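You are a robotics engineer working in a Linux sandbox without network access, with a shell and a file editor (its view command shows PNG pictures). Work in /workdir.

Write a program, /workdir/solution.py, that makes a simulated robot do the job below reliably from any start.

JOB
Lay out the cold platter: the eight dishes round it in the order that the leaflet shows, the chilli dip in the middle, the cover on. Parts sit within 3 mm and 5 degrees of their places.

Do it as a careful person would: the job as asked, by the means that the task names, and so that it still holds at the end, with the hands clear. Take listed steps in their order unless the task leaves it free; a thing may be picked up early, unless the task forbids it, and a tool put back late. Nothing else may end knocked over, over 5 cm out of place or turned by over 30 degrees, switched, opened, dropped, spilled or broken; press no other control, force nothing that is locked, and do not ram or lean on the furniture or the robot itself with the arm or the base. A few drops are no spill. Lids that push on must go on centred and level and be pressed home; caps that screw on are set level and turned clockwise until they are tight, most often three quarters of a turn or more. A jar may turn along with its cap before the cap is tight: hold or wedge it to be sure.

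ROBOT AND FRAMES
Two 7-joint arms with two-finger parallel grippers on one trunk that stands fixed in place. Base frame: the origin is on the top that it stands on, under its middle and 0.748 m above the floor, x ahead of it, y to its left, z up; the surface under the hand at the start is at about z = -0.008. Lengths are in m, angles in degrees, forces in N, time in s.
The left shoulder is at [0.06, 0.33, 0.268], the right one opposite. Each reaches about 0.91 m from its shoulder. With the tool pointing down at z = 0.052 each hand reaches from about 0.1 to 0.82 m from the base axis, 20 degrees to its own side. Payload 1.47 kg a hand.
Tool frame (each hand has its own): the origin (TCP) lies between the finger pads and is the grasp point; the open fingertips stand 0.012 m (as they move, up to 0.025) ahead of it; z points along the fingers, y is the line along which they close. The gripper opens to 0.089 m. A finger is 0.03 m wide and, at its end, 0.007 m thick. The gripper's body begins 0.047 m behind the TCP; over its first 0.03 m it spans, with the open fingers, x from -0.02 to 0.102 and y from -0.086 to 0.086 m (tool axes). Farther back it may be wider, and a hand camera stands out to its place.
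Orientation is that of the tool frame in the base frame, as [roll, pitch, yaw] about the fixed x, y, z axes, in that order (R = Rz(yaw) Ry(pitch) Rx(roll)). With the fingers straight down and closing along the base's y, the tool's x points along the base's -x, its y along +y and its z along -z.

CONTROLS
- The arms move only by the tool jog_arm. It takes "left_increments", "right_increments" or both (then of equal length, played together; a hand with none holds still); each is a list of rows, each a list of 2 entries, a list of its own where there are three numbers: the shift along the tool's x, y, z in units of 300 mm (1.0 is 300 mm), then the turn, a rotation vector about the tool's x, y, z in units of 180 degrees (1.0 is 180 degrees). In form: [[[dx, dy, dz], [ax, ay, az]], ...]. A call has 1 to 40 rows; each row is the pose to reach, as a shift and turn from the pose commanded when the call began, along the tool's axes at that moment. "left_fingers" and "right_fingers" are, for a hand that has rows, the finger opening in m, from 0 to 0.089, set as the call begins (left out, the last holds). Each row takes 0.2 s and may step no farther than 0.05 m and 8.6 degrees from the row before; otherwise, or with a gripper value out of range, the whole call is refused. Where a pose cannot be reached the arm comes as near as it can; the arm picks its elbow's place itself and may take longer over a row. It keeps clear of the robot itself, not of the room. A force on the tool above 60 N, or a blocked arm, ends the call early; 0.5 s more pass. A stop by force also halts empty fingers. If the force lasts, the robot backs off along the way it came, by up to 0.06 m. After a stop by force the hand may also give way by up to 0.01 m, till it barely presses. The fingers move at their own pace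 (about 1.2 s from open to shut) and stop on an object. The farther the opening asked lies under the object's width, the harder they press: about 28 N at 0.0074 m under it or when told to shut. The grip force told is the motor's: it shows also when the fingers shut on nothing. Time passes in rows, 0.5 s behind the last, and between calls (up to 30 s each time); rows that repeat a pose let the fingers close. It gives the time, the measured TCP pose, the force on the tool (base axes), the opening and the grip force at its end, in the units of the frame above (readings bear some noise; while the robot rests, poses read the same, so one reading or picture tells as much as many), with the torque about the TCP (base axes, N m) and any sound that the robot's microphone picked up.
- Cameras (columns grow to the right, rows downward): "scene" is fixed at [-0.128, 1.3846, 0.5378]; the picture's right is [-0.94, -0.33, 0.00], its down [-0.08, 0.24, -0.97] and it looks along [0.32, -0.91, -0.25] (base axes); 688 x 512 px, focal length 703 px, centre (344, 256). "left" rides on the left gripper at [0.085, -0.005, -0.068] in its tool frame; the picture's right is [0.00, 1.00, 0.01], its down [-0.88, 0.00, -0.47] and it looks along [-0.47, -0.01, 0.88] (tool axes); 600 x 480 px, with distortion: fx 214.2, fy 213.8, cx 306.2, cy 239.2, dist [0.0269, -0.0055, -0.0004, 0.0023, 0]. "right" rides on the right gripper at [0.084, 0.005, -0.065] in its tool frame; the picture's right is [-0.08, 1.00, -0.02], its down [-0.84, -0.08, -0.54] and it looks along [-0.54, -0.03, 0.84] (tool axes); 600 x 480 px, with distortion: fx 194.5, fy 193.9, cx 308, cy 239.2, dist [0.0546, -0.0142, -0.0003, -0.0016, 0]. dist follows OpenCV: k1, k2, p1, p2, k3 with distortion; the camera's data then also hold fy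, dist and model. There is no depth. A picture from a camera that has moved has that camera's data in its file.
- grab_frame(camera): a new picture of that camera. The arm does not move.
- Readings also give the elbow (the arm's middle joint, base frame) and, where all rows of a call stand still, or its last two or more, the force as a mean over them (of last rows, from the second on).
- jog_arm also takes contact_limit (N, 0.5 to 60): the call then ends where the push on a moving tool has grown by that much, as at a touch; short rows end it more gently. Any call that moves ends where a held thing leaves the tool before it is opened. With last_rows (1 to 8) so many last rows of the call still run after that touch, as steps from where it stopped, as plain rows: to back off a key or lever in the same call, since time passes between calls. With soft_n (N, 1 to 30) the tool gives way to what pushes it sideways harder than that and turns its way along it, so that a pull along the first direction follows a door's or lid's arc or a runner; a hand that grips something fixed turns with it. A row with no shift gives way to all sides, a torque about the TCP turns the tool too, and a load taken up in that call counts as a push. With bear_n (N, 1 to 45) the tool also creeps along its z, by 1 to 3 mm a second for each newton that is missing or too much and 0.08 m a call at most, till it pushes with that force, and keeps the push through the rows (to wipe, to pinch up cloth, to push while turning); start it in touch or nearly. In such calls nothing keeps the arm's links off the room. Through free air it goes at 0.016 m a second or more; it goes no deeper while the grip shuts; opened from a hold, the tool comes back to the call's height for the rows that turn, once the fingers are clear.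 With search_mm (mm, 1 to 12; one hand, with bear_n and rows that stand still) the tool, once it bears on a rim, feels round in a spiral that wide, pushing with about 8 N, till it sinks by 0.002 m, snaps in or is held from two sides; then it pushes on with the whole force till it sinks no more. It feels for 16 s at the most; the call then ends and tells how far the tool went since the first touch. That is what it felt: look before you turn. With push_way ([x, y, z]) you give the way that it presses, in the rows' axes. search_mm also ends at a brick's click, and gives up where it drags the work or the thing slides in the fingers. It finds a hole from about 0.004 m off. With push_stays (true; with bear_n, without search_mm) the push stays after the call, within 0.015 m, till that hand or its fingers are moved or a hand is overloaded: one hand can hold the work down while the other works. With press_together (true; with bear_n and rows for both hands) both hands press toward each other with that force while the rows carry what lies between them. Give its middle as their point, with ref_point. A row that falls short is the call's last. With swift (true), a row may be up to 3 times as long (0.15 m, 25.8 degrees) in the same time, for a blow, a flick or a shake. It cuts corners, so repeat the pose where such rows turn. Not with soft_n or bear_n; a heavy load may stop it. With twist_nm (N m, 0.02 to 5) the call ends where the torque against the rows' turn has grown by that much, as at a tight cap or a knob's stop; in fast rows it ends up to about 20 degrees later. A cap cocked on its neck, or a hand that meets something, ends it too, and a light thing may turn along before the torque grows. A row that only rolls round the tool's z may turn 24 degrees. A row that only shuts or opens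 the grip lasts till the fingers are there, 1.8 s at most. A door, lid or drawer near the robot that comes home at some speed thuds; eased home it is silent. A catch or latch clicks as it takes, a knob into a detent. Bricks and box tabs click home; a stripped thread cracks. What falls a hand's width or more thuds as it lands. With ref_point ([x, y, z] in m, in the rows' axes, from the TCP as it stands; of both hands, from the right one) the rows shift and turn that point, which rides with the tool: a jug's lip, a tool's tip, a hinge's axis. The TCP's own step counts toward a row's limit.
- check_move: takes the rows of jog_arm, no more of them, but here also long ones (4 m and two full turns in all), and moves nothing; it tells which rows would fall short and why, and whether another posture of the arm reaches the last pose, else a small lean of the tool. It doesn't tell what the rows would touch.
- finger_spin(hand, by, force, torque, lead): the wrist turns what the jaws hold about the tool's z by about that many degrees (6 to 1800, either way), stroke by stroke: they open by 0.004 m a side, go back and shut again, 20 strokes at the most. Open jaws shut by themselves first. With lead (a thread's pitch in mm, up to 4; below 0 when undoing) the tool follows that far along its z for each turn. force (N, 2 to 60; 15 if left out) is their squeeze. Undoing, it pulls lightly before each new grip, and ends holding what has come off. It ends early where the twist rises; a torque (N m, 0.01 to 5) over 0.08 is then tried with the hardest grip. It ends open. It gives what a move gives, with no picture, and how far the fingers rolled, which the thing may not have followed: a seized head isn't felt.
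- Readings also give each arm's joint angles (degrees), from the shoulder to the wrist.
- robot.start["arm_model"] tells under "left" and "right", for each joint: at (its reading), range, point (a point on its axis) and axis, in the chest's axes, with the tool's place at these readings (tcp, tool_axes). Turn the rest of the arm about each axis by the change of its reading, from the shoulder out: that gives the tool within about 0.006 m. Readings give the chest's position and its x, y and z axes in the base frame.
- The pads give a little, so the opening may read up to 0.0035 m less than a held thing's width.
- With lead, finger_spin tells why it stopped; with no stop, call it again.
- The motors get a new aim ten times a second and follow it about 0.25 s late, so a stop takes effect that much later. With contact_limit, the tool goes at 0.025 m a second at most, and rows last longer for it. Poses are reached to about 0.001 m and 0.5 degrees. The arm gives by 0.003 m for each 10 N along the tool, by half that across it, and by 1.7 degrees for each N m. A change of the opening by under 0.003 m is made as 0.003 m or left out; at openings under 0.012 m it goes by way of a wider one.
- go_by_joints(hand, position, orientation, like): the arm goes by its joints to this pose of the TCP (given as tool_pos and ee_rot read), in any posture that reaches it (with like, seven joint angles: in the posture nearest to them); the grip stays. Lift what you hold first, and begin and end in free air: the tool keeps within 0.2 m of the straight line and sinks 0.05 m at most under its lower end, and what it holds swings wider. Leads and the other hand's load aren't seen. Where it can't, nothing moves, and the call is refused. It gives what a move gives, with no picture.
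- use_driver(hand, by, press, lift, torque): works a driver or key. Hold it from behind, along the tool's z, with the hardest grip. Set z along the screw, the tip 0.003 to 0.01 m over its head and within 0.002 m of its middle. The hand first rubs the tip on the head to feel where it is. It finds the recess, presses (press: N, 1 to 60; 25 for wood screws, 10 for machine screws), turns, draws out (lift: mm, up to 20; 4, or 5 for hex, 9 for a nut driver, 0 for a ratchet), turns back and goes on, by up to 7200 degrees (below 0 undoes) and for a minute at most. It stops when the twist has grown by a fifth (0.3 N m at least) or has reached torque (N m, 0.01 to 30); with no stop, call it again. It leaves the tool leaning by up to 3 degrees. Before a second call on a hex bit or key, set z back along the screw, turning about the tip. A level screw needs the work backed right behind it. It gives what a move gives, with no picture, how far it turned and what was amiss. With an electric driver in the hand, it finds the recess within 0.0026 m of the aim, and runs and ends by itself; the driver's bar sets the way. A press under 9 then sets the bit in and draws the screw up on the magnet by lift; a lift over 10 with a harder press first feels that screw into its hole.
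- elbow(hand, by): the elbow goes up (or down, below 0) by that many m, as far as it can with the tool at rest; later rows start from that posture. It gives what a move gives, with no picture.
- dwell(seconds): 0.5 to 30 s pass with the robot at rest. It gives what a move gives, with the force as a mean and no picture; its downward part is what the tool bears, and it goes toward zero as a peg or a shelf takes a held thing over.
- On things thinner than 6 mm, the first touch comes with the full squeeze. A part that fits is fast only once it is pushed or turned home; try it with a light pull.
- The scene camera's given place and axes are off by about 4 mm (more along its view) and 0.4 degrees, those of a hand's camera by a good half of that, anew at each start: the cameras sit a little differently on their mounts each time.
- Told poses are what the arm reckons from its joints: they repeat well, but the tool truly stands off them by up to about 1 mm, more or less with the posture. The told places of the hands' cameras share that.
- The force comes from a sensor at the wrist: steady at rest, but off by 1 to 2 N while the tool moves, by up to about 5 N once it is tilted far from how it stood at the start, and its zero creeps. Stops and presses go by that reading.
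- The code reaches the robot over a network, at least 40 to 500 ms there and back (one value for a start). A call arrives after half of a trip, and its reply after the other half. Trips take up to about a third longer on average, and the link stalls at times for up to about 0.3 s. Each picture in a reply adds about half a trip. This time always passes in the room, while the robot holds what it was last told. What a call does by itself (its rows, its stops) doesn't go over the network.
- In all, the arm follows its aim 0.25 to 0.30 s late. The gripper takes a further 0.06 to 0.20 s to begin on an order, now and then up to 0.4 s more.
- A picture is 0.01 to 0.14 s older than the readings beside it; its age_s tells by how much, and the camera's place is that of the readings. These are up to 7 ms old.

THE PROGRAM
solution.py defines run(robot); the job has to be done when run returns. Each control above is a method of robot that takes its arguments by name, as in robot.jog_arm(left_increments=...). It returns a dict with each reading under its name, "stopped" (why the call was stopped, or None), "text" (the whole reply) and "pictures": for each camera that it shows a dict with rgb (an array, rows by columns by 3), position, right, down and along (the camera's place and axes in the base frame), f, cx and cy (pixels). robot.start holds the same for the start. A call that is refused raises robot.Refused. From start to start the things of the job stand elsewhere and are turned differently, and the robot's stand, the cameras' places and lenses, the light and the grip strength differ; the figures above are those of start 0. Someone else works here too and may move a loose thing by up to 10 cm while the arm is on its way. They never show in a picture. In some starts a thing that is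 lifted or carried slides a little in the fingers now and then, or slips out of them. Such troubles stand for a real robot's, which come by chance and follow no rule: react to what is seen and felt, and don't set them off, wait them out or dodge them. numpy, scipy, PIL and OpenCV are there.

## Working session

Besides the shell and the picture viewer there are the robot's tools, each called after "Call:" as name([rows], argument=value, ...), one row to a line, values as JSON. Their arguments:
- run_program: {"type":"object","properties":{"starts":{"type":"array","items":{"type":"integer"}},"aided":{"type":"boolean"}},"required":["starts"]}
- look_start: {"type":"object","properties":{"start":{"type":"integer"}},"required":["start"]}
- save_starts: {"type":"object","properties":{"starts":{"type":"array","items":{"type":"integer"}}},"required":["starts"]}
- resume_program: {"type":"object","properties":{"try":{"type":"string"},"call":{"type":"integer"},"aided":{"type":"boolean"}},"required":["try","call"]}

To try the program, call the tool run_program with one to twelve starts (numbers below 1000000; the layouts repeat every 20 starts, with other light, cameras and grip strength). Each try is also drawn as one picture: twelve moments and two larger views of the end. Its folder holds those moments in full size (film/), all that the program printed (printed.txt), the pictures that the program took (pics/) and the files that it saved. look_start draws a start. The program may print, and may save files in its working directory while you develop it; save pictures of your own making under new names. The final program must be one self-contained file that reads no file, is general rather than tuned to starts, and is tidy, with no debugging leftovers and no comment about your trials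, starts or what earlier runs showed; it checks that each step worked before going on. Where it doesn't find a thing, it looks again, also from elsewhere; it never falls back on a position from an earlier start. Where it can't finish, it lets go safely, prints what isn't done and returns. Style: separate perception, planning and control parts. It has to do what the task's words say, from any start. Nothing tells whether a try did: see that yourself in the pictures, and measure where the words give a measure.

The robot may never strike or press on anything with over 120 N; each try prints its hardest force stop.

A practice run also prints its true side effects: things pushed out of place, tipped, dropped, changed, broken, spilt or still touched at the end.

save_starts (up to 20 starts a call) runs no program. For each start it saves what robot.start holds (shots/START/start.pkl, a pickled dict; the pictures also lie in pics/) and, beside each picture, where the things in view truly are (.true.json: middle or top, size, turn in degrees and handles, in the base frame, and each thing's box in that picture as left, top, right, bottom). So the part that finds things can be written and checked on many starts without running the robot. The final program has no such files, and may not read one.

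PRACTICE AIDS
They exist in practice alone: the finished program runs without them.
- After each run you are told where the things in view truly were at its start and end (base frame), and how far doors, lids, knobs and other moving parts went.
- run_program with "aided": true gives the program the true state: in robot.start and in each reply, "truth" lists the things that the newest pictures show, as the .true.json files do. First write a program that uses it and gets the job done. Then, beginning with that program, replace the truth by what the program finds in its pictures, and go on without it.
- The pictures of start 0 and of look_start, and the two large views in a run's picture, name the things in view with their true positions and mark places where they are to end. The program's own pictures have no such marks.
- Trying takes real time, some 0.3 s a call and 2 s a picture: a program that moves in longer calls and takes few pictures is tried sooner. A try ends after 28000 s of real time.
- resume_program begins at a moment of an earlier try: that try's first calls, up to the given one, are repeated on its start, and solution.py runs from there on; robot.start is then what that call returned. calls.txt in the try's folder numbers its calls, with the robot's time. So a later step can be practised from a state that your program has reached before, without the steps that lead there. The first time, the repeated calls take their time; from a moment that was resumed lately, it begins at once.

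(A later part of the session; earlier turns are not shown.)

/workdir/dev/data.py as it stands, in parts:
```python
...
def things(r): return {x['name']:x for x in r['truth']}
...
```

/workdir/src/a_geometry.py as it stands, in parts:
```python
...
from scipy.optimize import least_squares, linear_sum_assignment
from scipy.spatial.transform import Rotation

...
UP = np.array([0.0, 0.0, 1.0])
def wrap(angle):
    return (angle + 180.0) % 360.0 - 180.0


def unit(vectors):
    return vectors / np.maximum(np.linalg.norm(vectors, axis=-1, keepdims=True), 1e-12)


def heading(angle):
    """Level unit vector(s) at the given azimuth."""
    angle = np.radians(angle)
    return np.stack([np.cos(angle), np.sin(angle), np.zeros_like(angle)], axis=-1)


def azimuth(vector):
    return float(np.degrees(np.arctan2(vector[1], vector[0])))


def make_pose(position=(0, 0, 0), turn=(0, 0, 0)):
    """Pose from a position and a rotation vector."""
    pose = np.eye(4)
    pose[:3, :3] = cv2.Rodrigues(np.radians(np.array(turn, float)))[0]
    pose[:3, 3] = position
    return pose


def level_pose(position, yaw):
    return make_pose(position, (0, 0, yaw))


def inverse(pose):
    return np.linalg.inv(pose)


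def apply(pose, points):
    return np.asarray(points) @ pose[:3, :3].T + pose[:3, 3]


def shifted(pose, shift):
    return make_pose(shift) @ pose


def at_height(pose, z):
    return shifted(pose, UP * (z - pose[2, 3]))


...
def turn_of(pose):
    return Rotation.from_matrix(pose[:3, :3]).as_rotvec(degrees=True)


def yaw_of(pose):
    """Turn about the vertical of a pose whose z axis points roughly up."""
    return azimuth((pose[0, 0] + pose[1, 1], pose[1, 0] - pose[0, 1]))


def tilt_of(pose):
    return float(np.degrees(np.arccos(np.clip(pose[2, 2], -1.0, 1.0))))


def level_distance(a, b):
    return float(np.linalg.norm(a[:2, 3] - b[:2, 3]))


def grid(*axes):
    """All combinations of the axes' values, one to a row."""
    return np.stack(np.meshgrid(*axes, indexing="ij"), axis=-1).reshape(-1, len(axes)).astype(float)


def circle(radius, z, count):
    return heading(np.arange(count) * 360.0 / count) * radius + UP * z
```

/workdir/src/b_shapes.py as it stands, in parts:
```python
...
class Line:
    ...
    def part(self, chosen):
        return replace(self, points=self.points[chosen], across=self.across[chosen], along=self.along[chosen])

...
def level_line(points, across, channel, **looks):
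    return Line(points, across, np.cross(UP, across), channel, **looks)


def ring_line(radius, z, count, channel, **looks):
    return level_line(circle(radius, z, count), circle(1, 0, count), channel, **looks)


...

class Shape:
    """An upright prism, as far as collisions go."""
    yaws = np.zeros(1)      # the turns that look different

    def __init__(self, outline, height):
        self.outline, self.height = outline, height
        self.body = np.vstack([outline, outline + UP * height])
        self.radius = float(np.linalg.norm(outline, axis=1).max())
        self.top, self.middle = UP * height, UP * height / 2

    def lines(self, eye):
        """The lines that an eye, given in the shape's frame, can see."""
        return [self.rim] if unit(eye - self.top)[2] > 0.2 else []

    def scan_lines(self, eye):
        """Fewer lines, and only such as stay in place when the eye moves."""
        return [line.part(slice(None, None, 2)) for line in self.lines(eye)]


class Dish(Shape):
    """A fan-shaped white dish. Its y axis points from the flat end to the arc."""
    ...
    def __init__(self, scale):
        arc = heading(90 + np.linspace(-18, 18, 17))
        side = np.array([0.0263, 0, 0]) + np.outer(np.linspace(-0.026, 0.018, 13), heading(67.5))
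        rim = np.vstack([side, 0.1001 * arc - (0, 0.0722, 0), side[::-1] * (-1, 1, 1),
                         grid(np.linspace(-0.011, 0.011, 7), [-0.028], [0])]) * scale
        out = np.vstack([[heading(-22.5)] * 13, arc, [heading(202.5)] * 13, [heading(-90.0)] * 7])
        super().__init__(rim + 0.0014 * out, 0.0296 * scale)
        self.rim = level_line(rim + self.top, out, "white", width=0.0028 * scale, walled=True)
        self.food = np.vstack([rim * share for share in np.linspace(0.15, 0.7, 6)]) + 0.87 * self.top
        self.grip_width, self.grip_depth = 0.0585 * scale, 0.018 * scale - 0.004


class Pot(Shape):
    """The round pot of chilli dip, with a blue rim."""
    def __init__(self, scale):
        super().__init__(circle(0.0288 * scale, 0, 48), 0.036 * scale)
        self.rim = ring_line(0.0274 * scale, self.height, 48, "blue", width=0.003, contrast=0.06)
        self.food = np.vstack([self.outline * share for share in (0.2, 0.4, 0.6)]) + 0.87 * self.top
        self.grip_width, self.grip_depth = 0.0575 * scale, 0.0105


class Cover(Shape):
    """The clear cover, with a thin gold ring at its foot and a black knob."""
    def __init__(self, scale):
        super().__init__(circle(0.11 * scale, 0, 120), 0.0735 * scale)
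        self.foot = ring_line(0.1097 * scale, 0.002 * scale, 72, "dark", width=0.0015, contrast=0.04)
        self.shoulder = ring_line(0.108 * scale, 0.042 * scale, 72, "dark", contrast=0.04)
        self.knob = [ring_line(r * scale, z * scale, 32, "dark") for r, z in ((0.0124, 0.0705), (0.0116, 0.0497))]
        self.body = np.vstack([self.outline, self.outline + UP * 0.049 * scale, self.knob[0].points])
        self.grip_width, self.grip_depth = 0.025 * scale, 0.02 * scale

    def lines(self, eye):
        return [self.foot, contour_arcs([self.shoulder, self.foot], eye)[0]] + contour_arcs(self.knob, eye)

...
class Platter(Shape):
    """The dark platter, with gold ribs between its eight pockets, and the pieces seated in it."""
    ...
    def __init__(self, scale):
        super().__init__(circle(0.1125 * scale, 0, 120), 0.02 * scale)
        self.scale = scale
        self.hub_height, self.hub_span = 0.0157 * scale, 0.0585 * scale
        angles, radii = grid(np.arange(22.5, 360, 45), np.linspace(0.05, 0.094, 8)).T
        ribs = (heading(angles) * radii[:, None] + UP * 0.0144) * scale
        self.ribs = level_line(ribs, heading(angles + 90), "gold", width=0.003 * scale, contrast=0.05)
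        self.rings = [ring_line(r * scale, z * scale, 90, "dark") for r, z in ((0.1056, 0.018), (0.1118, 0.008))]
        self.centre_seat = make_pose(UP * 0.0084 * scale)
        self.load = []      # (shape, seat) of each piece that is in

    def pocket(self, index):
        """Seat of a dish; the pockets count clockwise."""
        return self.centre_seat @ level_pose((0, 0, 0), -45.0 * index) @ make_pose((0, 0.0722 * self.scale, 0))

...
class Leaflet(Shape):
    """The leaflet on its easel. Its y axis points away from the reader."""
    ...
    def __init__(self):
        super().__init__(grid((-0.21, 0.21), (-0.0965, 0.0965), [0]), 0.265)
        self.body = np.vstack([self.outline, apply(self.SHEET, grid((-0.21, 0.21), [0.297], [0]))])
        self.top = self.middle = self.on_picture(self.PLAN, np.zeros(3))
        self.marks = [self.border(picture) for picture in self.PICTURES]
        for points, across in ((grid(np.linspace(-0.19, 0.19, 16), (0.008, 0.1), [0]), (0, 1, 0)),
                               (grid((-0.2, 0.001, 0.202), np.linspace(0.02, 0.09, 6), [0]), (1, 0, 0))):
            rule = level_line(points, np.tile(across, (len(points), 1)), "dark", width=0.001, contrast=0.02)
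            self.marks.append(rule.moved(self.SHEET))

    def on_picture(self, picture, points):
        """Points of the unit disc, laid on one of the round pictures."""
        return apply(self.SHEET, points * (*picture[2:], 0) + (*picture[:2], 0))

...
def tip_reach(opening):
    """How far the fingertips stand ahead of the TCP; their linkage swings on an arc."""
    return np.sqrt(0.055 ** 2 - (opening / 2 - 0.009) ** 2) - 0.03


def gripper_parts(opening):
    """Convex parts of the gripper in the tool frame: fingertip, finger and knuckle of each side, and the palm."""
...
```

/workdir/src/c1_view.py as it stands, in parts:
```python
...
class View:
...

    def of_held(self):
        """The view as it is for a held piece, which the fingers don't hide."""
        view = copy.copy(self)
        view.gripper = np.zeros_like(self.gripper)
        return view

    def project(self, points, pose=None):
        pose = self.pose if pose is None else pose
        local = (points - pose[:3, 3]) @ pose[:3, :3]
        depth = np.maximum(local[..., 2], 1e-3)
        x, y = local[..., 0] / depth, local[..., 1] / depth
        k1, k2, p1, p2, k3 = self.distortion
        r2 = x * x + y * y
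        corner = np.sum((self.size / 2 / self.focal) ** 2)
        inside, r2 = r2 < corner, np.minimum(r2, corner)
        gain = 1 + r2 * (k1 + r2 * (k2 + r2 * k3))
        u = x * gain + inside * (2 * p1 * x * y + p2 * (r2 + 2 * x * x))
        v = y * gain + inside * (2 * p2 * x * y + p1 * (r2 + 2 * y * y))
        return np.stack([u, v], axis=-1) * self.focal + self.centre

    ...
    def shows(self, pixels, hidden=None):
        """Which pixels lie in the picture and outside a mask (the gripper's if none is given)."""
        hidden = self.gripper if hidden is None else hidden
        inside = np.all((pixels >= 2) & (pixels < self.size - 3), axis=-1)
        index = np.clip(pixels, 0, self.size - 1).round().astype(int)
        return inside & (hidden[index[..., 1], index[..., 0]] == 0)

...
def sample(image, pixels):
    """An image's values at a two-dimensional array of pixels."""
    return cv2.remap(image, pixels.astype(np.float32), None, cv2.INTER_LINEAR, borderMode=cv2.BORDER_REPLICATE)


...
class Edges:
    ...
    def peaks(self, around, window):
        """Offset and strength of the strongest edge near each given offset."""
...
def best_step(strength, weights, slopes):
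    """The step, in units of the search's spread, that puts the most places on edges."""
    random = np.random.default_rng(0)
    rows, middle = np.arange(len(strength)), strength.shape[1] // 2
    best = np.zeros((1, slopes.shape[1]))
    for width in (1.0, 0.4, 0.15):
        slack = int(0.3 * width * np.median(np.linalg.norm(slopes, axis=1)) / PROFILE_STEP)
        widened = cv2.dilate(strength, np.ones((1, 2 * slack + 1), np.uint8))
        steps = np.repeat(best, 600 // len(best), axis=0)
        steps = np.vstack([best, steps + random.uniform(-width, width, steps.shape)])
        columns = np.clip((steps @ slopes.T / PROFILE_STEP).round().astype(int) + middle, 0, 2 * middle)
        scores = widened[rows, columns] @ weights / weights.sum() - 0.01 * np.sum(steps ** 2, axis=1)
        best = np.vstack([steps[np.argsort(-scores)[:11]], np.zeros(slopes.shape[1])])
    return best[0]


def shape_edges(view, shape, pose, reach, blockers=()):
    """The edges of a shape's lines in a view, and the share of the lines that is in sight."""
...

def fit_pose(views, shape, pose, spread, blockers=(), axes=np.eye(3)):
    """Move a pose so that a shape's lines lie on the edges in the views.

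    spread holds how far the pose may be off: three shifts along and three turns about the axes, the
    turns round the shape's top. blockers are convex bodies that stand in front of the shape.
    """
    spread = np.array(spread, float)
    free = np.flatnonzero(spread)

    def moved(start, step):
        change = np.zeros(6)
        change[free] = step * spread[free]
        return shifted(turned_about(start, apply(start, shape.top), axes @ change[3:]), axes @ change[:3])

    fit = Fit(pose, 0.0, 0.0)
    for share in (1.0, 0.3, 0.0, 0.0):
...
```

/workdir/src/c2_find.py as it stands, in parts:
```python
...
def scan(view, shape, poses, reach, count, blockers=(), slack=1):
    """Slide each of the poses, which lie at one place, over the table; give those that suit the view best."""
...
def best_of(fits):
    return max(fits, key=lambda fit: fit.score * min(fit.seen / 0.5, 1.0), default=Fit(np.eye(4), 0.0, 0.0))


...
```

```bash
cd /workdir && python3 - <<'E'
s=open('/workdir/src/b_shapes.py').read()
s=s.replace('''    yaws = np.zeros(1)      # the turns that look different
''','''    yaws = np.zeros(1)      # the turns that look different
    base = None             # the border of a white wall's lower end
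    held = False
''')
s=s.replace('''        return [self.rim] if unit(eye - self.top)[2] > 0.2 else []
''','''        lines = [self.rim] if unit(eye - self.top)[2] > 0.2 else []
        if self.held:
            lines.append(self.base.part(np.sum(unit(eye - self.base.points) * self.base.across, axis=1) > 0.2))
        return lines
''')
s=s.replace('''        self.grip_width, self.grip_depth = 0.0585 * scale, 0.018 * scale - 0.004
''','''        self.base = level_line(rim, out, "white")
        # A seated dish stands only a little above the platter's wall, which limits how deep it can be gripped.
        tips = self.top - UP * (0.018 * scale - 0.004)
        self.holds = [Hold(level_pose(tips, yaw), 0.0585 * scale, True) for yaw in (0, 180)]
        self.holds += [Hold(level_pose(tips + (0, 0.016, 0), yaw), 0.072 * scale, False) for yaw in (90, 270)]
''')
s=s.replace('''        self.grip_width, self.grip_depth = 0.0575 * scale, 0.0105
''','''        self.base = ring_line(0.0253 * scale, 0, 48, "white")
        self.holds = [Hold(level_pose(UP * 0.02 * scale, yaw), 0.0575 * scale, True) for yaw in range(0, 360, 15)]
''').replace('''        self.food = np.vstack([self.outline * share for share in (0.2, 0.4, 0.6)]) + 0.87 * self.top
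''','')
s=s.replace('''        self.body = np.vstack([self.outline, self.outline + UP * 0.049 * scale, self.knob[0].points])
        self.grip_width, self.grip_depth = 0.025 * scale, 0.02 * scale
''','''        self.surface = np.vstack([self.surface, circle(0.013 * scale, 0.0735 * scale, 12)])
        self.holds = [Hold(level_pose(UP * 0.054 * scale, yaw), 0.026 * scale, True) for yaw in range(0, 360, 15)]
''').replace("super().__init__(circle(0.11 * scale, 0, 120), 0.0735 * scale)","super().__init__(circle(0.11 * scale, 0, 120), 0.049 * scale)")
s=s.replace('''        self.top, self.middle = UP * height, UP * height / 2
''','''        self.top, self.middle = UP * height, UP * height / 2
        self.surface = np.vstack([outline + UP * z for z in np.arange(0, height, 0.006)] +
                                 [outline * share + self.top for share in np.arange(1, 0, -0.006 / self.radius)])
        self.round = len(self.yaws) == 1
''')
s=s.replace('''        self.hub_height, self.hub_span = 0.0157 * scale, 0.0585 * scale
''','''        self.hub_height, self.hub_span = 0.0157 * scale, 0.0585 * scale
        self.surface = np.vstack([circle(r * scale, self.hub_height, 120) for r in np.arange(0.03, 0.115, 0.005)] +
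                                 [circle(0.105 * scale, self.height, 120)])
''')
s=s.replace('''class Shape:''','''@dataclass(eq=False)
class Hold:
    """A place for the fingertips on a shape; they close along the y axis of its frame."""
    frame: np.ndarray
    width: float
    seats: bool     # the piece can be put into its seat when held here


class Shape:''')
open('/workdir/src/b_shapes.py','w').write(s)

s=open('/workdir/src/c1_view.py').read()
a=s.index('    def of_held'); b=s.index('    def project')
s=s[:a]+s[b:]
s=s.replace("600 // len(best)","1200 // len(best)")
s=s.replace("def fit_pose(views, shape, pose, spread, blockers=(), axes=np.eye(3)):","def fit_pose(views, shape, pose, spread, blockers=(), axes=None):")
s=s.replace('''    spread holds how far the pose may be off: three shifts along and three turns about the axes, the
    turns round the shape's top. blockers are convex bodies that stand in front of the shape.
    """
    spread = np.array(spread, float)
''','''    spread holds how far the pose may be off: three shifts along and three turns about the axes (the pose's
    own if none are given), the turns round the shape's top. blockers are convex bodies in front of the shape.
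    """
    axes = pose[:3, :3] if axes is None else axes
    spread = np.array(spread, float) * (1, 1, 1, 1, 1, not shape.round)
''')
s=s.rstrip()+'''


def fit_held(view, shape, pose):
    """Fit a piece between the fingers, which don't hide it and which keep it from moving sideways."""
    view, shape = copy.copy(view), copy.copy(shape)
    view.gripper, shape.held = np.zeros_like(view.gripper), True
    spreads = (0.003, 0.0012, 0.002, 0.7, 2, 1.5), (0.011, 0.0015, 0.007, 1, 9, 2)
    return max((fit_pose([view], shape, pose, spread, axes=view.tool[:3, :3]) for spread in spreads),
               key=lambda fit: fit.score)

'''
open('/workdir/src/c1_view.py','w').write(s)
E
cat >> src/c2_find.py <<'E'

def find_standing(views, shape, centres, reach, count, least):
    """Up to count pieces of a shape that stand about level, near one of the centres and at about its height."""
    fits = []
    for view, centre in itertools.product(views, centres):
        for guess in scan(view, shape, [level_pose(centre, yaw) for yaw in shape.yaws], reach, 2 * count + 2):
            known = any(level_distance(guess.pose, fit.pose) < 0.02 and fit.score > 0.65 for fit in fits)
            if guess.score > 0.35 and not known:
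                near = fit_pose([view], shape, guess.pose, (0.005, 0.005, 0.008, 7, 7, 5))
                if near.score > least:
                    fits.append(fit_pose(views, shape, near.pose, (0.003, 0.003, 0.005, 5, 5, 2)))
    apart = []
    for fit in sorted(fits, key=lambda fit: -fit.score):
        gaps = [np.linalg.norm(fit.pose[:3, 3] - other.pose[:3, 3]) for other in apart]
        if fit.score > least and fit.seen > 0.6 and min(gaps, default=1.0) > 0.025:
            apart.append(fit)
    return apart[:count]


def find_tipped(views, shape, centre, reach, blockers):
    """A piece that leans or lies on its side near a centre."""
    poses = []
    for tilt, way, yaw in itertools.product(range(18, 100, 18), range(0, 360, 20), shape.yaws[::3]):
        pose = make_pose(centre, tilt * heading(way)) @ level_pose(-shape.middle, yaw)
        poses.append(shifted(pose, UP * (centre[2] - apply(pose, shape.body)[:, 2].min())))
    fits = [fit_pose([view], shape, guess.pose, (0.006, 0.006, 0.008, 12, 12, 10))
            for view in views for guess in scan(view, shape, poses, reach, 6, blockers, slack=2)]
    fits.sort(key=lambda fit: -fit.score * fit.seen)
    return best_of(fit_pose(views, shape, fit.pose, (0.005, 0.005, 0.008, 8, 8, 4)) for fit in fits[:6])


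def calibrate(views, fits, table=None, scale=None):
    """A camera's true place on its mount, from its views of the bare platter and a unit platter's fits in them.

    Gives the camera's correction, the platter's pose and scale (unless they are given) and the misfit in pixels.
    """
    marks, yaw = [], yaw_of(fits[0].pose)
    for view, fit in zip(views, fits):
        pose = fit.pose @ level_pose((0, 0, 0), 45 * round(wrap(yaw - yaw_of(fit.pose)) / 45))
        marks += [(edges, *edges.peaks(0, 2)) for edges in shape_edges(view, Platter(1.0), pose, 4)[0]]
    place = np.mean([fit.pose[:3, 3] for fit in fits], axis=0)

    def unpack(x):
        pose = level_pose(place + 0.05 * x[6:9], yaw + 10 * x[9])
        return (make_pose(x[:3] * (0.001, 0.001, 0.0025), 0.125 * x[3:6]),
                pose if table is None else at_height(pose, table), scale or 1 + 0.3 * x[10])

    def residuals(x):
        correction, pose, size = unpack(x)
        sized = pose @ np.diag([size, size, size, 1])
        return np.concatenate([(edges.offsets(sized, edges.view.told @ correction) - offsets) * heights
                               for edges, offsets, heights in marks] + [x])

    result = least_squares(residuals, least_squares(residuals, np.zeros(11)).x, loss="soft_l1", f_scale=0.3)
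    return *unpack(result.x), float(np.percentile(np.abs(result.fun), 92))

E
cat > src/c3_scene.py <<'E'

# =============================================================================
# Perception: telling the foods apart, and keeping track of the things on the table
# =============================================================================

FOODS = {
    "roast pork": (0.80, 0.21, 0.19), "cucumber": (0.28, 0.57, 0.18), "tofu": (0.98, 0.97, 0.92),
    "carrot": (1.00, 0.55, 0.27), "black fungus": (0.22, 0.20, 0.18), "pickled radish": (0.90, 0.78, 0.20),
    "peanut": (0.58, 0.31, 0.14), "red cabbage": (0.50, 0.21, 0.49),
}


def colour_at(views, points):
    colours = []
    for view in views:
        pixels = view.project(points)
        colours.append(sample(view.rgb, pixels[None])[0][view.shows(pixels)])
    colours = np.vstack(colours)
    return np.median(colours, axis=0) + 0.01 if len(colours) else np.ones(3)


def food_colour(views, dish, pose):
    """The colour of what a dish holds, against its white rim."""
    return colour_at(views, apply(pose, dish.food)) / colour_at(views, apply(pose, dish.rim.points))


def colour_gaps(colours, others):
    """How unlike each of the colours is to each of the others: mostly by hue, a little by brightness."""
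    def traits(rgb):
        rgb = np.array(list(rgb))
        value = rgb.max(axis=1, keepdims=True)
        chroma = rgb @ [[1, 0], [-0.5, 0.866], [-0.5, -0.866]] / value
        return np.hstack([chroma / np.hypot(np.linalg.norm(chroma, axis=1, keepdims=True), 0.25), 0.35 * np.log(value)])

    return np.sum((traits(colours)[:, None] - traits(others)) ** 2, axis=2)


def name_foods(colours):
    """The names of the eight foods, in the order of their colours; None if these aren't the eight."""
    gaps = colour_gaps(colours, FOODS.values())
    rows, columns = linear_sum_assignment(gaps)
    return [list(FOODS)[column] for column in columns] if gaps[rows, columns].mean() < 0.3 else None


def read_order(view, leaflet):
    """The foods on the leaflet's picture from above, clockwise from its top."""
    angles, radii = grid(np.linspace(-12, 12, 7), np.linspace(0.52, 0.8, 7)).T
    patches = [heading(90 - 45 * index + angles) * radii[:, None] for index in range(8)] + [circle(1.25, 0, 30)]
    colours = [colour_at([view], apply(leaflet.pose, leaflet.shape.on_picture(Leaflet.PLAN, patch)))
               for patch in patches]
    return name_foods(colours[:8] / colours[8])


@dataclass(eq=False)
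class Thing:
    name: str
    shape: Shape
    pose: np.ndarray = None     # where it was last seen
    colour: np.ndarray = None
    seat: np.ndarray = None     # its place, in the platter's frame
    seated: bool = False

    def body(self):
        return apply(self.pose, self.shape.body)

    def middle(self):
        return apply(self.pose, self.shape.middle)


class Scene:
    """What is known about the things on the table."""
    RIM_SEEN, COVER_SEEN, PLATTER_SEEN = 0.5, 0.3, 0.42     # the least scores of fits that are believed

    def __init__(self):
        self.table = 0.0
        self.leaflet = Thing("leaflet", Leaflet())
        self.dishes = []
        self.set_scale(1.0)

    def set_scale(self, scale):
        self.dish = Dish(scale)
        self.platter = Thing("platter", Platter(scale))
        self.pot = Thing("chilli dip", Pot(scale), seat=self.platter.shape.centre_seat)
        self.cover = Thing("cover", Cover(scale), seat=self.platter.shape.centre_seat)

    def pieces(self):
        """All that goes onto the platter, in the order of the steps."""
        return self.dishes + [self.pot, self.cover]

    def others(self, piece):
        return [thing for thing in self.pieces() + [self.platter] if thing is not piece and thing.pose is not None]

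    def obstacles(self, piece):
        """Points on the surfaces of the other things."""
        return np.vstack([apply(thing.pose, thing.shape.surface) for thing in self.others(piece)])

    def on_table(self, point, height=0.0):
        return np.array([point[0], point[1], self.table + height])

    def in_seat(self, piece):
        error = inverse(self.platter.pose @ piece.seat) @ piece.pose
        shift = apply(error, piece.shape.top) - piece.shape.top
        return (np.hypot(*shift[:2]) < 0.0025 and abs(shift[2]) < 0.0035
                and tilt_of(error) < (2 if piece is self.cover else 3.5)
                and (piece.shape.round or abs(yaw_of(error)) < 3.5))

    def judge(self, pieces):
        """Note which of the pieces sit in their seats."""
        for piece in pieces:
            piece.seated = piece.seat is not None and self.in_seat(piece)
        self.platter.shape.load = [(piece.shape, piece.seat) for piece in self.pieces()[:-1] if piece.seated]

    def track_platter(self, views, blockers=()):
        """Find the platter where it was, or else round about."""
        shape, pose = self.platter.shape, at_height(self.platter.pose, self.table)
        spread = (0.005, 0.005, 0.0006, 0, 0, 2)
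        fit = fit_pose(views, shape, pose, spread, blockers)
        if fit.score < 0.5:
            poses = [pose @ level_pose((0, 0, 0), yaw) for yaw in shape.yaws]
            fit = best_of([fit] + [fit_pose(views, shape, guess.pose, spread, blockers)
                                   for view in views for guess in scan(view, shape, poses, 0.14, 3, blockers)])
        found = fit.score > self.PLATTER_SEEN and fit.seen > 0.2
        if found:
            self.platter.pose = fit.pose
        return found

    def track(self, piece, views, shift=0.006, turn=5):
        """Find a piece close to where it was."""
        fit = fit_pose(views, piece.shape, piece.pose, (shift, shift, 0.004, turn, turn, turn))
        found = fit.score > (self.COVER_SEEN if piece is self.cover else self.RIM_SEEN) + 0.05 and fit.seen > 0.6
        if found:
            piece.pose = fit.pose
        return found

    def take_stock(self, views, centre):
        """Find and name the dishes; tell the middle of those in sight, if any are."""
        fits = find_standing(views, self.dish, [self.on_table(centre, 0.004)], 0.26, 8, self.RIM_SEEN)
        if len(fits) == len(FOODS):
            colours = [food_colour(views, self.dish, fit.pose) for fit in fits]
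            self.dishes = [Thing(name, self.dish, fit.pose, colour)
                           for name, fit, colour in zip(name_foods(colours) or (), fits, colours)]
        return np.mean([fit.pose[:3, 3] for fit in fits], axis=0) if fits else None

    def find_single(self, piece, views, centre, heights):
        """Find the pot or the cover near a centre."""
        least = self.COVER_SEEN if piece is self.cover else self.RIM_SEEN - 0.1
        fits = find_standing(views, piece.shape, [self.on_table(centre, z) for z in heights], 0.22, 1, least)
        if fits:
            piece.pose = fits[0].pose
        return bool(fits)

    def find_dishes(self, views, centre, heights):
        """Find the known dishes near a centre, and tell which they are."""
        fits = find_standing(views, self.dish, [self.on_table(centre, z) for z in heights], 0.18, 8, self.RIM_SEEN)
        if not fits:
            return []
        gaps = colour_gaps([food_colour(views, self.dish, fit.pose) for fit in fits],
                           [dish.colour for dish in self.dishes])
        gaps += [[0.05 * min(level_distance(fit.pose, dish.pose) / 0.05, 1) for dish in self.dishes] for fit in fits]
        pairs = [(fits[row], self.dishes[column]) for row, column in zip(*linear_sum_assignment(gaps))
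                 if gaps[row, column] < 0.4]
        for fit, dish in pairs:
            dish.pose = fit.pose
        return [dish for _, dish in pairs]

    def find_again(self, piece, views, centre):
        """Bring all that lies round a centre up to date, and tell whether a piece is among it."""
        heights = (0.005, 0.02, 0.035)
        if level_distance(make_pose(centre), self.platter.pose) < 0.25:
            self.track_platter(views)
        found = self.find_dishes(views, centre, heights)
        for single in {self.pot, piece} - set(self.dishes):
            if self.find_single(single, views, centre, heights):
                found.append(single)
        if piece not in found:
            blockers = [] if piece is self.cover else [thing.body() for thing in found]
            fit = find_tipped(views, piece.shape, self.on_table(centre, 0.005), 0.13, blockers)
            taken = any(np.linalg.norm(fit.pose[:3, 3] - thing.pose[:3, 3]) < 0.02
                        for thing in found if thing.shape is piece.shape)
            if fit.score > (self.COVER_SEEN if piece is self.cover else self.RIM_SEEN - 0.08) and not taken:
                piece.pose = fit.pose
                found.append(piece)
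        self.judge(found)
        return piece in found

    def free_spots(self, piece, views, spots):
        """Those of the spots where the table or the tray looks bare, with room for a piece and the fingers."""
        room = piece.shape.radius + 0.025
        obstacles = self.obstacles(piece)[:, :2]
        patch = np.array([circle(r, 0, 24) for r in np.arange(0, piece.shape.radius + 0.012, 0.004)])
        free = []
        for spot in spots:
            if np.linalg.norm(obstacles - spot[:2], axis=1).min() > room:
                for view in views:
                    pixels = view.project(spot + patch)
                    steps = np.abs(np.diff(np.log(sample(view.rgb, pixels) + 0.1), axis=0))
                    if view.shows(pixels).all() and steps.max() < 0.12:
                        free.append(spot)
                        break
        return free

E
cat > src/d_planning.py <<'E'

# =============================================================================
# Planning
# =============================================================================

DOWN = make_pose(turn=(180, 0, 0))      # turns an upright frame into a tool that points down, and back
WRIST = np.array([0, 0, -0.247])        # in the tool frame, like the boxes that hold the palm and the camera
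HAND_BOXES = (((-0.04, -0.08, -0.25), (0.04, 0.08, -0.047)), ((0.0, -0.045, -0.13), (0.12, 0.045, -0.047)))
HAND_POINTS = np.vstack([grid(*np.linspace(low, high, 4).T) for low, high in HAND_BOXES] + gripper_parts(0.089))
WIDEST_OPENING = 0.089
MOST_LEAN = 50.0        # of the tool from the vertical
CARRY_CLEARANCE = 0.012


def pointing_down(position, yaw):
    return level_pose(position, yaw) @ DOWN


@dataclass(frozen=True)
class Stance:
    """An arm with its wrist bent one way or the other. The flipped wrist reaches closer to the shoulder."""
    arm: str
    shoulder: tuple
    flipped: bool = False

    def radius(self, point):
        return float(np.hypot(*(point - self.shoulder)[:2]))

    def bearing(self, point):
        return azimuth(point - self.shoulder)

    def other_shoulder(self):
        return np.multiply(self.shoulder, (1, -1, 1))

    def twist(self, tool):
        """The tool's turn from the middle of the last joint's range."""
        return wrap(yaw_of(tool @ DOWN) - self.bearing(apply(tool, WRIST)) - 180 * self.flipped)

    def tool_at(self, bearing, radius, height, twist):
        position = self.shoulder + radius * heading(bearing) + UP * height
        return pointing_down(position, bearing + twist + 180 * self.flipped)

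    def posture(self, tool):
        """Rough joint angles for a tool pose, with the elbow up."""
        side = np.sign(self.shoulder[1])
        middle = (10, 0, 135, 170, -50) if self.flipped else (-20, 0, 135, 0, 65)
        return [float(angle) for angle in (-side * self.bearing(tool[:3, 3]), *middle, side * self.twist(tool))]

    def strain(self, tool):
        """How awkward a tool pose is; infinite if it is out of reach."""
        radius = self.radius(apply(tool, WRIST))
        nearest, farthest = (0.11, 0.555) if self.flipped else (0.185, 0.71)
        if not nearest < radius < farthest:
            return np.inf
        own_base = np.linalg.norm((apply(tool, HAND_POINTS) - self.shoulder)[:, :2], axis=1).min()
        other_base = np.hypot(*(tool[:3, 3] - self.other_shoulder())[:2])
        excesses = ((abs(self.twist(tool)) - 110) / 35, 1.5 if self.flipped else (0.225 - radius) / 0.012,
                    (radius - farthest + 0.04) / 0.03, (0.09 - own_base) / 0.006, (0.22 - other_base) / 0.02)
        return float(np.sum(np.maximum(excesses, 0))) + abs(self.twist(tool)) / 1000


def hits_leaflet(scene, points, margin=0.015):
    if scene.leaflet.pose is None:
        return False
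    local, faces = apply(inverse(scene.leaflet.pose), points), scene.leaflet.shape.faces
    return bool(np.any(np.all(local @ faces[:, :3].T + faces[:, 3] < margin, axis=1)))


def view_pose(stance, mount, scene, eye, yaw):
    """A pose in easy reach that brings the camera close to the given place and turn."""
    bearing = stance.bearing(eye)
    tool = pointing_down(eye, bearing + np.clip(wrap(yaw - bearing), -125, 125)) @ make_pose(-mount[:3, 3])
    place = tool[:3, 3]
    away = (place - stance.other_shoulder()) * (1, 1, 0)
    place = place + unit(away) * max(0.25 - np.linalg.norm(away), 0)
    radius = np.clip(stance.radius(place), 0.25, 0.68 - 0.35 * place[2])
    tool = stance.tool_at(stance.bearing(place), radius, place[2], np.clip(stance.twist(tool), -125, 125))
    while hits_leaflet(scene, apply(tool, HAND_POINTS), 0.03):
        tool = shifted(tool, UP * 0.02)
    return tool


def line_to(start, end, step):
    """Evenly spaced poses from one to another."""
    shift, turn = end[:3, 3] - start[:3, 3], turn_of(inverse(start) @ end)
    count = int(max(np.linalg.norm(shift) / step, np.linalg.norm(turn) / 7.5)) + 1
    return [shifted(start, share * shift) @ make_pose(turn=share * turn) for share in np.arange(1, count + 1) / count]


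def sweep(stance, start, twist, end, pull):
    """Poses from one to another that keep off the arm's base and turn the last joint within its range.

    twist is that at the start, not wrapped; pull draws the middle of the way toward the shoulder.
    """
    ends = np.array([start[:3, 3], end[:3, 3]])
    yaws = [yaw_of(pose @ DOWN) for pose in (start, end)]
    leans = np.array([turn_of(level_pose((0, 0, 0), -yaw) @ pose @ DOWN) for pose, yaw in zip((start, end), yaws)])
    change = wrap(stance.twist(end) - twist)
    if abs(twist + change) > 185 and abs(change) > 20:
        change = stance.twist(end) - twist
    turn = change + wrap(yaws[1] - yaws[0] - change)
    nearest = min(0.27, *map(stance.radius, ends))

    def pose_at(share):
        place = (1 - share, share) @ ends
        radius = max(stance.radius(place) - pull * np.sin(np.pi * share), nearest)
        place = stance.shoulder + radius * heading(stance.bearing(place)) + UP * place[2]
        return level_pose(place, yaws[0] + share * turn) @ make_pose(turn=(1 - share, share) @ leans) @ DOWN

    places = [pose_at(share)[:3, 3] for share in np.linspace(0, 1, 13)]
    length = 12 * np.linalg.norm(np.diff(places, axis=0), axis=1).max()
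    count = int(max(length / 0.04, (abs(turn) + np.linalg.norm(leans[1] - leans[0])) / 7.8)) + 1
    return [pose_at(share) for share in np.arange(1, count + 1) / count]


def route(stance, scene, start, twist, end, height, load=np.zeros((0, 3))):
    """Poses that rise to a height, and go across to above the end, clear of the leaflet."""
    points = np.vstack([HAND_POINTS, load])
    for rise, pull in itertools.product(np.arange(0, 0.3, 0.03), (0, 0.04, 0.08)):
        first, last = (at_height(pose, max(pose[2, 3], height + rise)) for pose in (start, end))
        across = sweep(stance, first, twist, last, pull)
        if not any(hits_leaflet(scene, apply(pose, points), 0.008) for pose in across[:-1]):
            break
    return (line_to(start, first, 0.04) if first[2, 3] > start[2, 3] + 0.002 else []) + across


def carry_height(stance, scene, piece, start, end, load):
    """The tool's height at which a load, given in the tool frame, clears what stands along its way."""
    way = np.array([pose[:2, 3] for pose in [start] + sweep(stance, start, stance.twist(start), end, 0)])
    obstacles = scene.obstacles(piece)
    near = np.linalg.norm(obstacles[:, None, :2] - way, axis=2).min(axis=1) < piece.shape.radius + 0.03
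    top = max(obstacles[near, 2].max(initial=-1), scene.table + 0.005 + scene.dish.height)
    return top + CARRY_CLEARANCE + max(pose[2, 3] - apply(pose, load)[:, 2].min() for pose in (start, end))


def finger_room(scene, tool, width, obstacles):
    """How far each finger can open from a grip; None if the hand doesn't fit there at all."""
    lowest = apply(tool, np.vstack(gripper_parts(width) + [HAND_POINTS]))[:, 2].min()
    local = apply(inverse(tool), obstacles)
    if (lowest < scene.table + 0.007 or hits_leaflet(scene, apply(tool, HAND_POINTS), 0)
            or any(np.all((local > low) & (local < high), axis=1).any() for low, high in HAND_BOXES)):
        return None
    behind_tip = tip_reach(width) - local[:, 2]
    gaps = np.abs(local[:, 1]) - width / 2 - np.interp(behind_tip, (0.01, 0.0105, 0.04, 0.065), (7, 13, 17, 35)) / 1000
    lane = (np.abs(local[:, 0]) < 0.0165) & (behind_tip > -0.0015)
    room = np.array([gaps[lane & (side * local[:, 1] > width / 2 - 0.002)].min(initial=1.0) for side in (1, -1)])
    return room if room.min() > 0.002 else None


@dataclass(eq=False)
class Grip:
    hold: Hold
    pitch: float        # of the tool about the line along which the fingers close; 0 is from the piece's top
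    tool: np.ndarray    # in the piece's frame
    slack: np.ndarray   # between the piece and each finger before they close
    cost: float


def best_grip(scene, piece, hold, pitch, obstacles):
    """The firmest way to take a piece at a hold that the things round it leave room for, or None."""
    grips = []
    for higher, aside in itertools.product((0, 0.0025, 0.005), (0, 0.003, -0.003, 0.006, -0.006)):
        deeper = 0.01 * abs(np.sin(np.radians(pitch))) - higher - tip_reach(hold.width)
        tool = hold.frame @ DOWN @ make_pose(turn=(0, pitch, 0)) @ make_pose((aside, 0, deeper))
        room = finger_room(scene, piece.pose @ tool, hold.width, obstacles)
        if room is not None:
            slack = np.minimum(room / 2, min(0.006, (WIDEST_OPENING - hold.width) / 2))
            cost = (0.004 - min(slack.min(), 0.004)) / 0.001 + higher / 0.004 + abs(aside) / 0.005
            grips.append(Grip(hold, pitch, tool, slack, cost + tilt_of(piece.pose @ tool @ DOWN) / 25))
            if not cost:
                break
    return min(grips, key=lambda grip: grip.cost, default=None)


def obstacles_near(scene, piece, point):
    obstacles = scene.obstacles(piece)
    return obstacles[np.linalg.norm(obstacles - point, axis=1) < 0.17]


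def grips_on(scene, piece, holds, pitches):
    obstacles = obstacles_near(scene, piece, piece.middle())
    grips = [best_grip(scene, piece, hold, pitch, obstacles) for hold, pitch in itertools.product(holds, pitches)
             if tilt_of(piece.pose @ hold.frame @ make_pose(turn=(0, -pitch, 0))) < MOST_LEAN]
    return [grip for grip in grips if grip]


@dataclass(eq=False)
class Move:
    stance: Stance
    grip: Grip
    end: np.ndarray     # the piece's pose: in the platter's frame if the move seats it, else in the base frame
    seats: bool
    cost: float


def cheapest(moves):
    """The cheapest move of each stance and rough way of gripping, best first."""
    kinds = {}
    for move in sorted((move for move in moves if np.isfinite(move.cost)), key=lambda move: move.cost):
        kinds.setdefault((move.stance, round(yaw_of(move.grip.hold.frame) / 90), move.grip.pitch), move)
    return list(kinds.values())


def seating_grips(scene, piece):
    return grips_on(scene, piece, [hold for hold in piece.shape.holds if hold.seats], [0])


def seating_moves(scene, stances, piece, seat, grips):
    """Moves that take a piece straight to a seat."""
    moves = []
    for grip, stance in itertools.product(grips, stances):
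        cost = grip.cost + stance.strain(piece.pose @ grip.tool)
        # A round piece goes in with the fingers square to the dishes' flat ends.
        for yaw in np.arange(0, 360, 45) - yaw_of(grip.hold.frame) if piece.shape.round else [0]:
            end = seat @ level_pose((0, 0, 0), yaw)
            tool = scene.platter.pose @ end @ grip.tool
            if not hits_leaflet(scene, apply(tool, HAND_POINTS), 0):
                moves.append(Move(stance, grip, end, True, cost + stance.strain(tool)))
    return cheapest(moves)


def spots_near(scene, tray_middle):
    """Places round the way from the tray to the platter, which are sure to lie on the table."""
    way = np.linspace(scene.on_table(tray_middle), scene.on_table(scene.platter.middle()), 9)
    spots = way[4] + grid(np.arange(-0.4, 0.4, 0.02), np.arange(-0.4, 0.4, 0.02), [0])
    return spots[np.linalg.norm(spots[:, None] - way, axis=2).min(axis=1) < 0.18]


def aside_moves(scene, stances, piece, spots):
    """Moves that stand a piece on a free spot, upright and where an arm can take it on to its seat."""
    seating = [hold for hold in piece.shape.holds if hold.seats][::12 if piece.shape.round else 1]
    onward = [(stance, hold.frame @ DOWN) for stance, hold in itertools.product(stances, seating)]
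    onward = [(stance, tool, stance.strain(scene.platter.pose @ piece.seat @ tool)) for stance, tool in onward]
    ends = [level_pose(spot, yaw) for spot in spots[::len(spots) // 16 + 1] for yaw in range(0, 360, 45)]
    later = [min(cost + stance.strain(end @ tool) for stance, tool, cost in onward) for end in ends]
    grips = grips_on(scene, piece, piece.shape.holds, range(-105, 106, 15))
    grips.sort(key=lambda grip: grip.cost + abs(grip.pitch) / 30)
    moves = []
    for grip, stance in itertools.product(grips[:6], stances):
        cost = grip.cost + abs(grip.pitch) / 30 + stance.strain(piece.pose @ grip.tool)
        # The tool leans far only with its camera up; from the tilt that is left, the piece falls onto its base.
        left = grip.pitch - np.clip(grip.pitch, -15, MOST_LEAN)
        if np.isfinite(cost) and abs(left) <= 40:
            for end, onward_cost in zip(ends, later):
                end = end @ make_pose(turn=left * grip.hold.frame[:3, 1])
                end = shifted(end, UP * (scene.table - apply(end, piece.shape.body)[:, 2].min()))
                if not hits_leaflet(scene, apply(end @ grip.tool, HAND_POINTS), 0.03):
                    way = level_distance(end, piece.pose) / 0.2 + stance.strain(end @ grip.tool)
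                    moves.append(Move(stance, grip, end, False, cost + way + onward_cost))
    return cheapest(moves)


def assign_pockets(scene, stances):
    """Give the dishes their pockets. These are all alike, so the ring begins where the arms reach best."""
    grips = [seating_grips(scene, dish) for dish in scene.dishes]

    def cost(first):
        options = [seating_moves(scene, stances, dish, scene.platter.shape.pocket(first + index), grips[index])
                   for index, dish in enumerate(scene.dishes)]
        return sum(min(moves[0].cost, 6) ** 2 if moves else 36 for moves in options)

    first = min(range(8), key=cost)
    for index, dish in enumerate(scene.dishes):
        dish.seat = scene.platter.shape.pocket(first + index)

E
python3 - <<'E'
s=open('/workdir/src/b_shapes.py').read()
s=s.replace('''        self.top = self.middle = self.on_picture''','''        self.faces = ConvexHull(self.body).equations
        self.top = self.middle = self.on_picture''')
open('/workdir/src/b_shapes.py','w').write(s)
E
sed -i 's/^from scipy.spatial.transform/from scipy.spatial import ConvexHull\nfrom scipy.spatial.transform/' src/a_geometry.py
```

```text
(no output)
```

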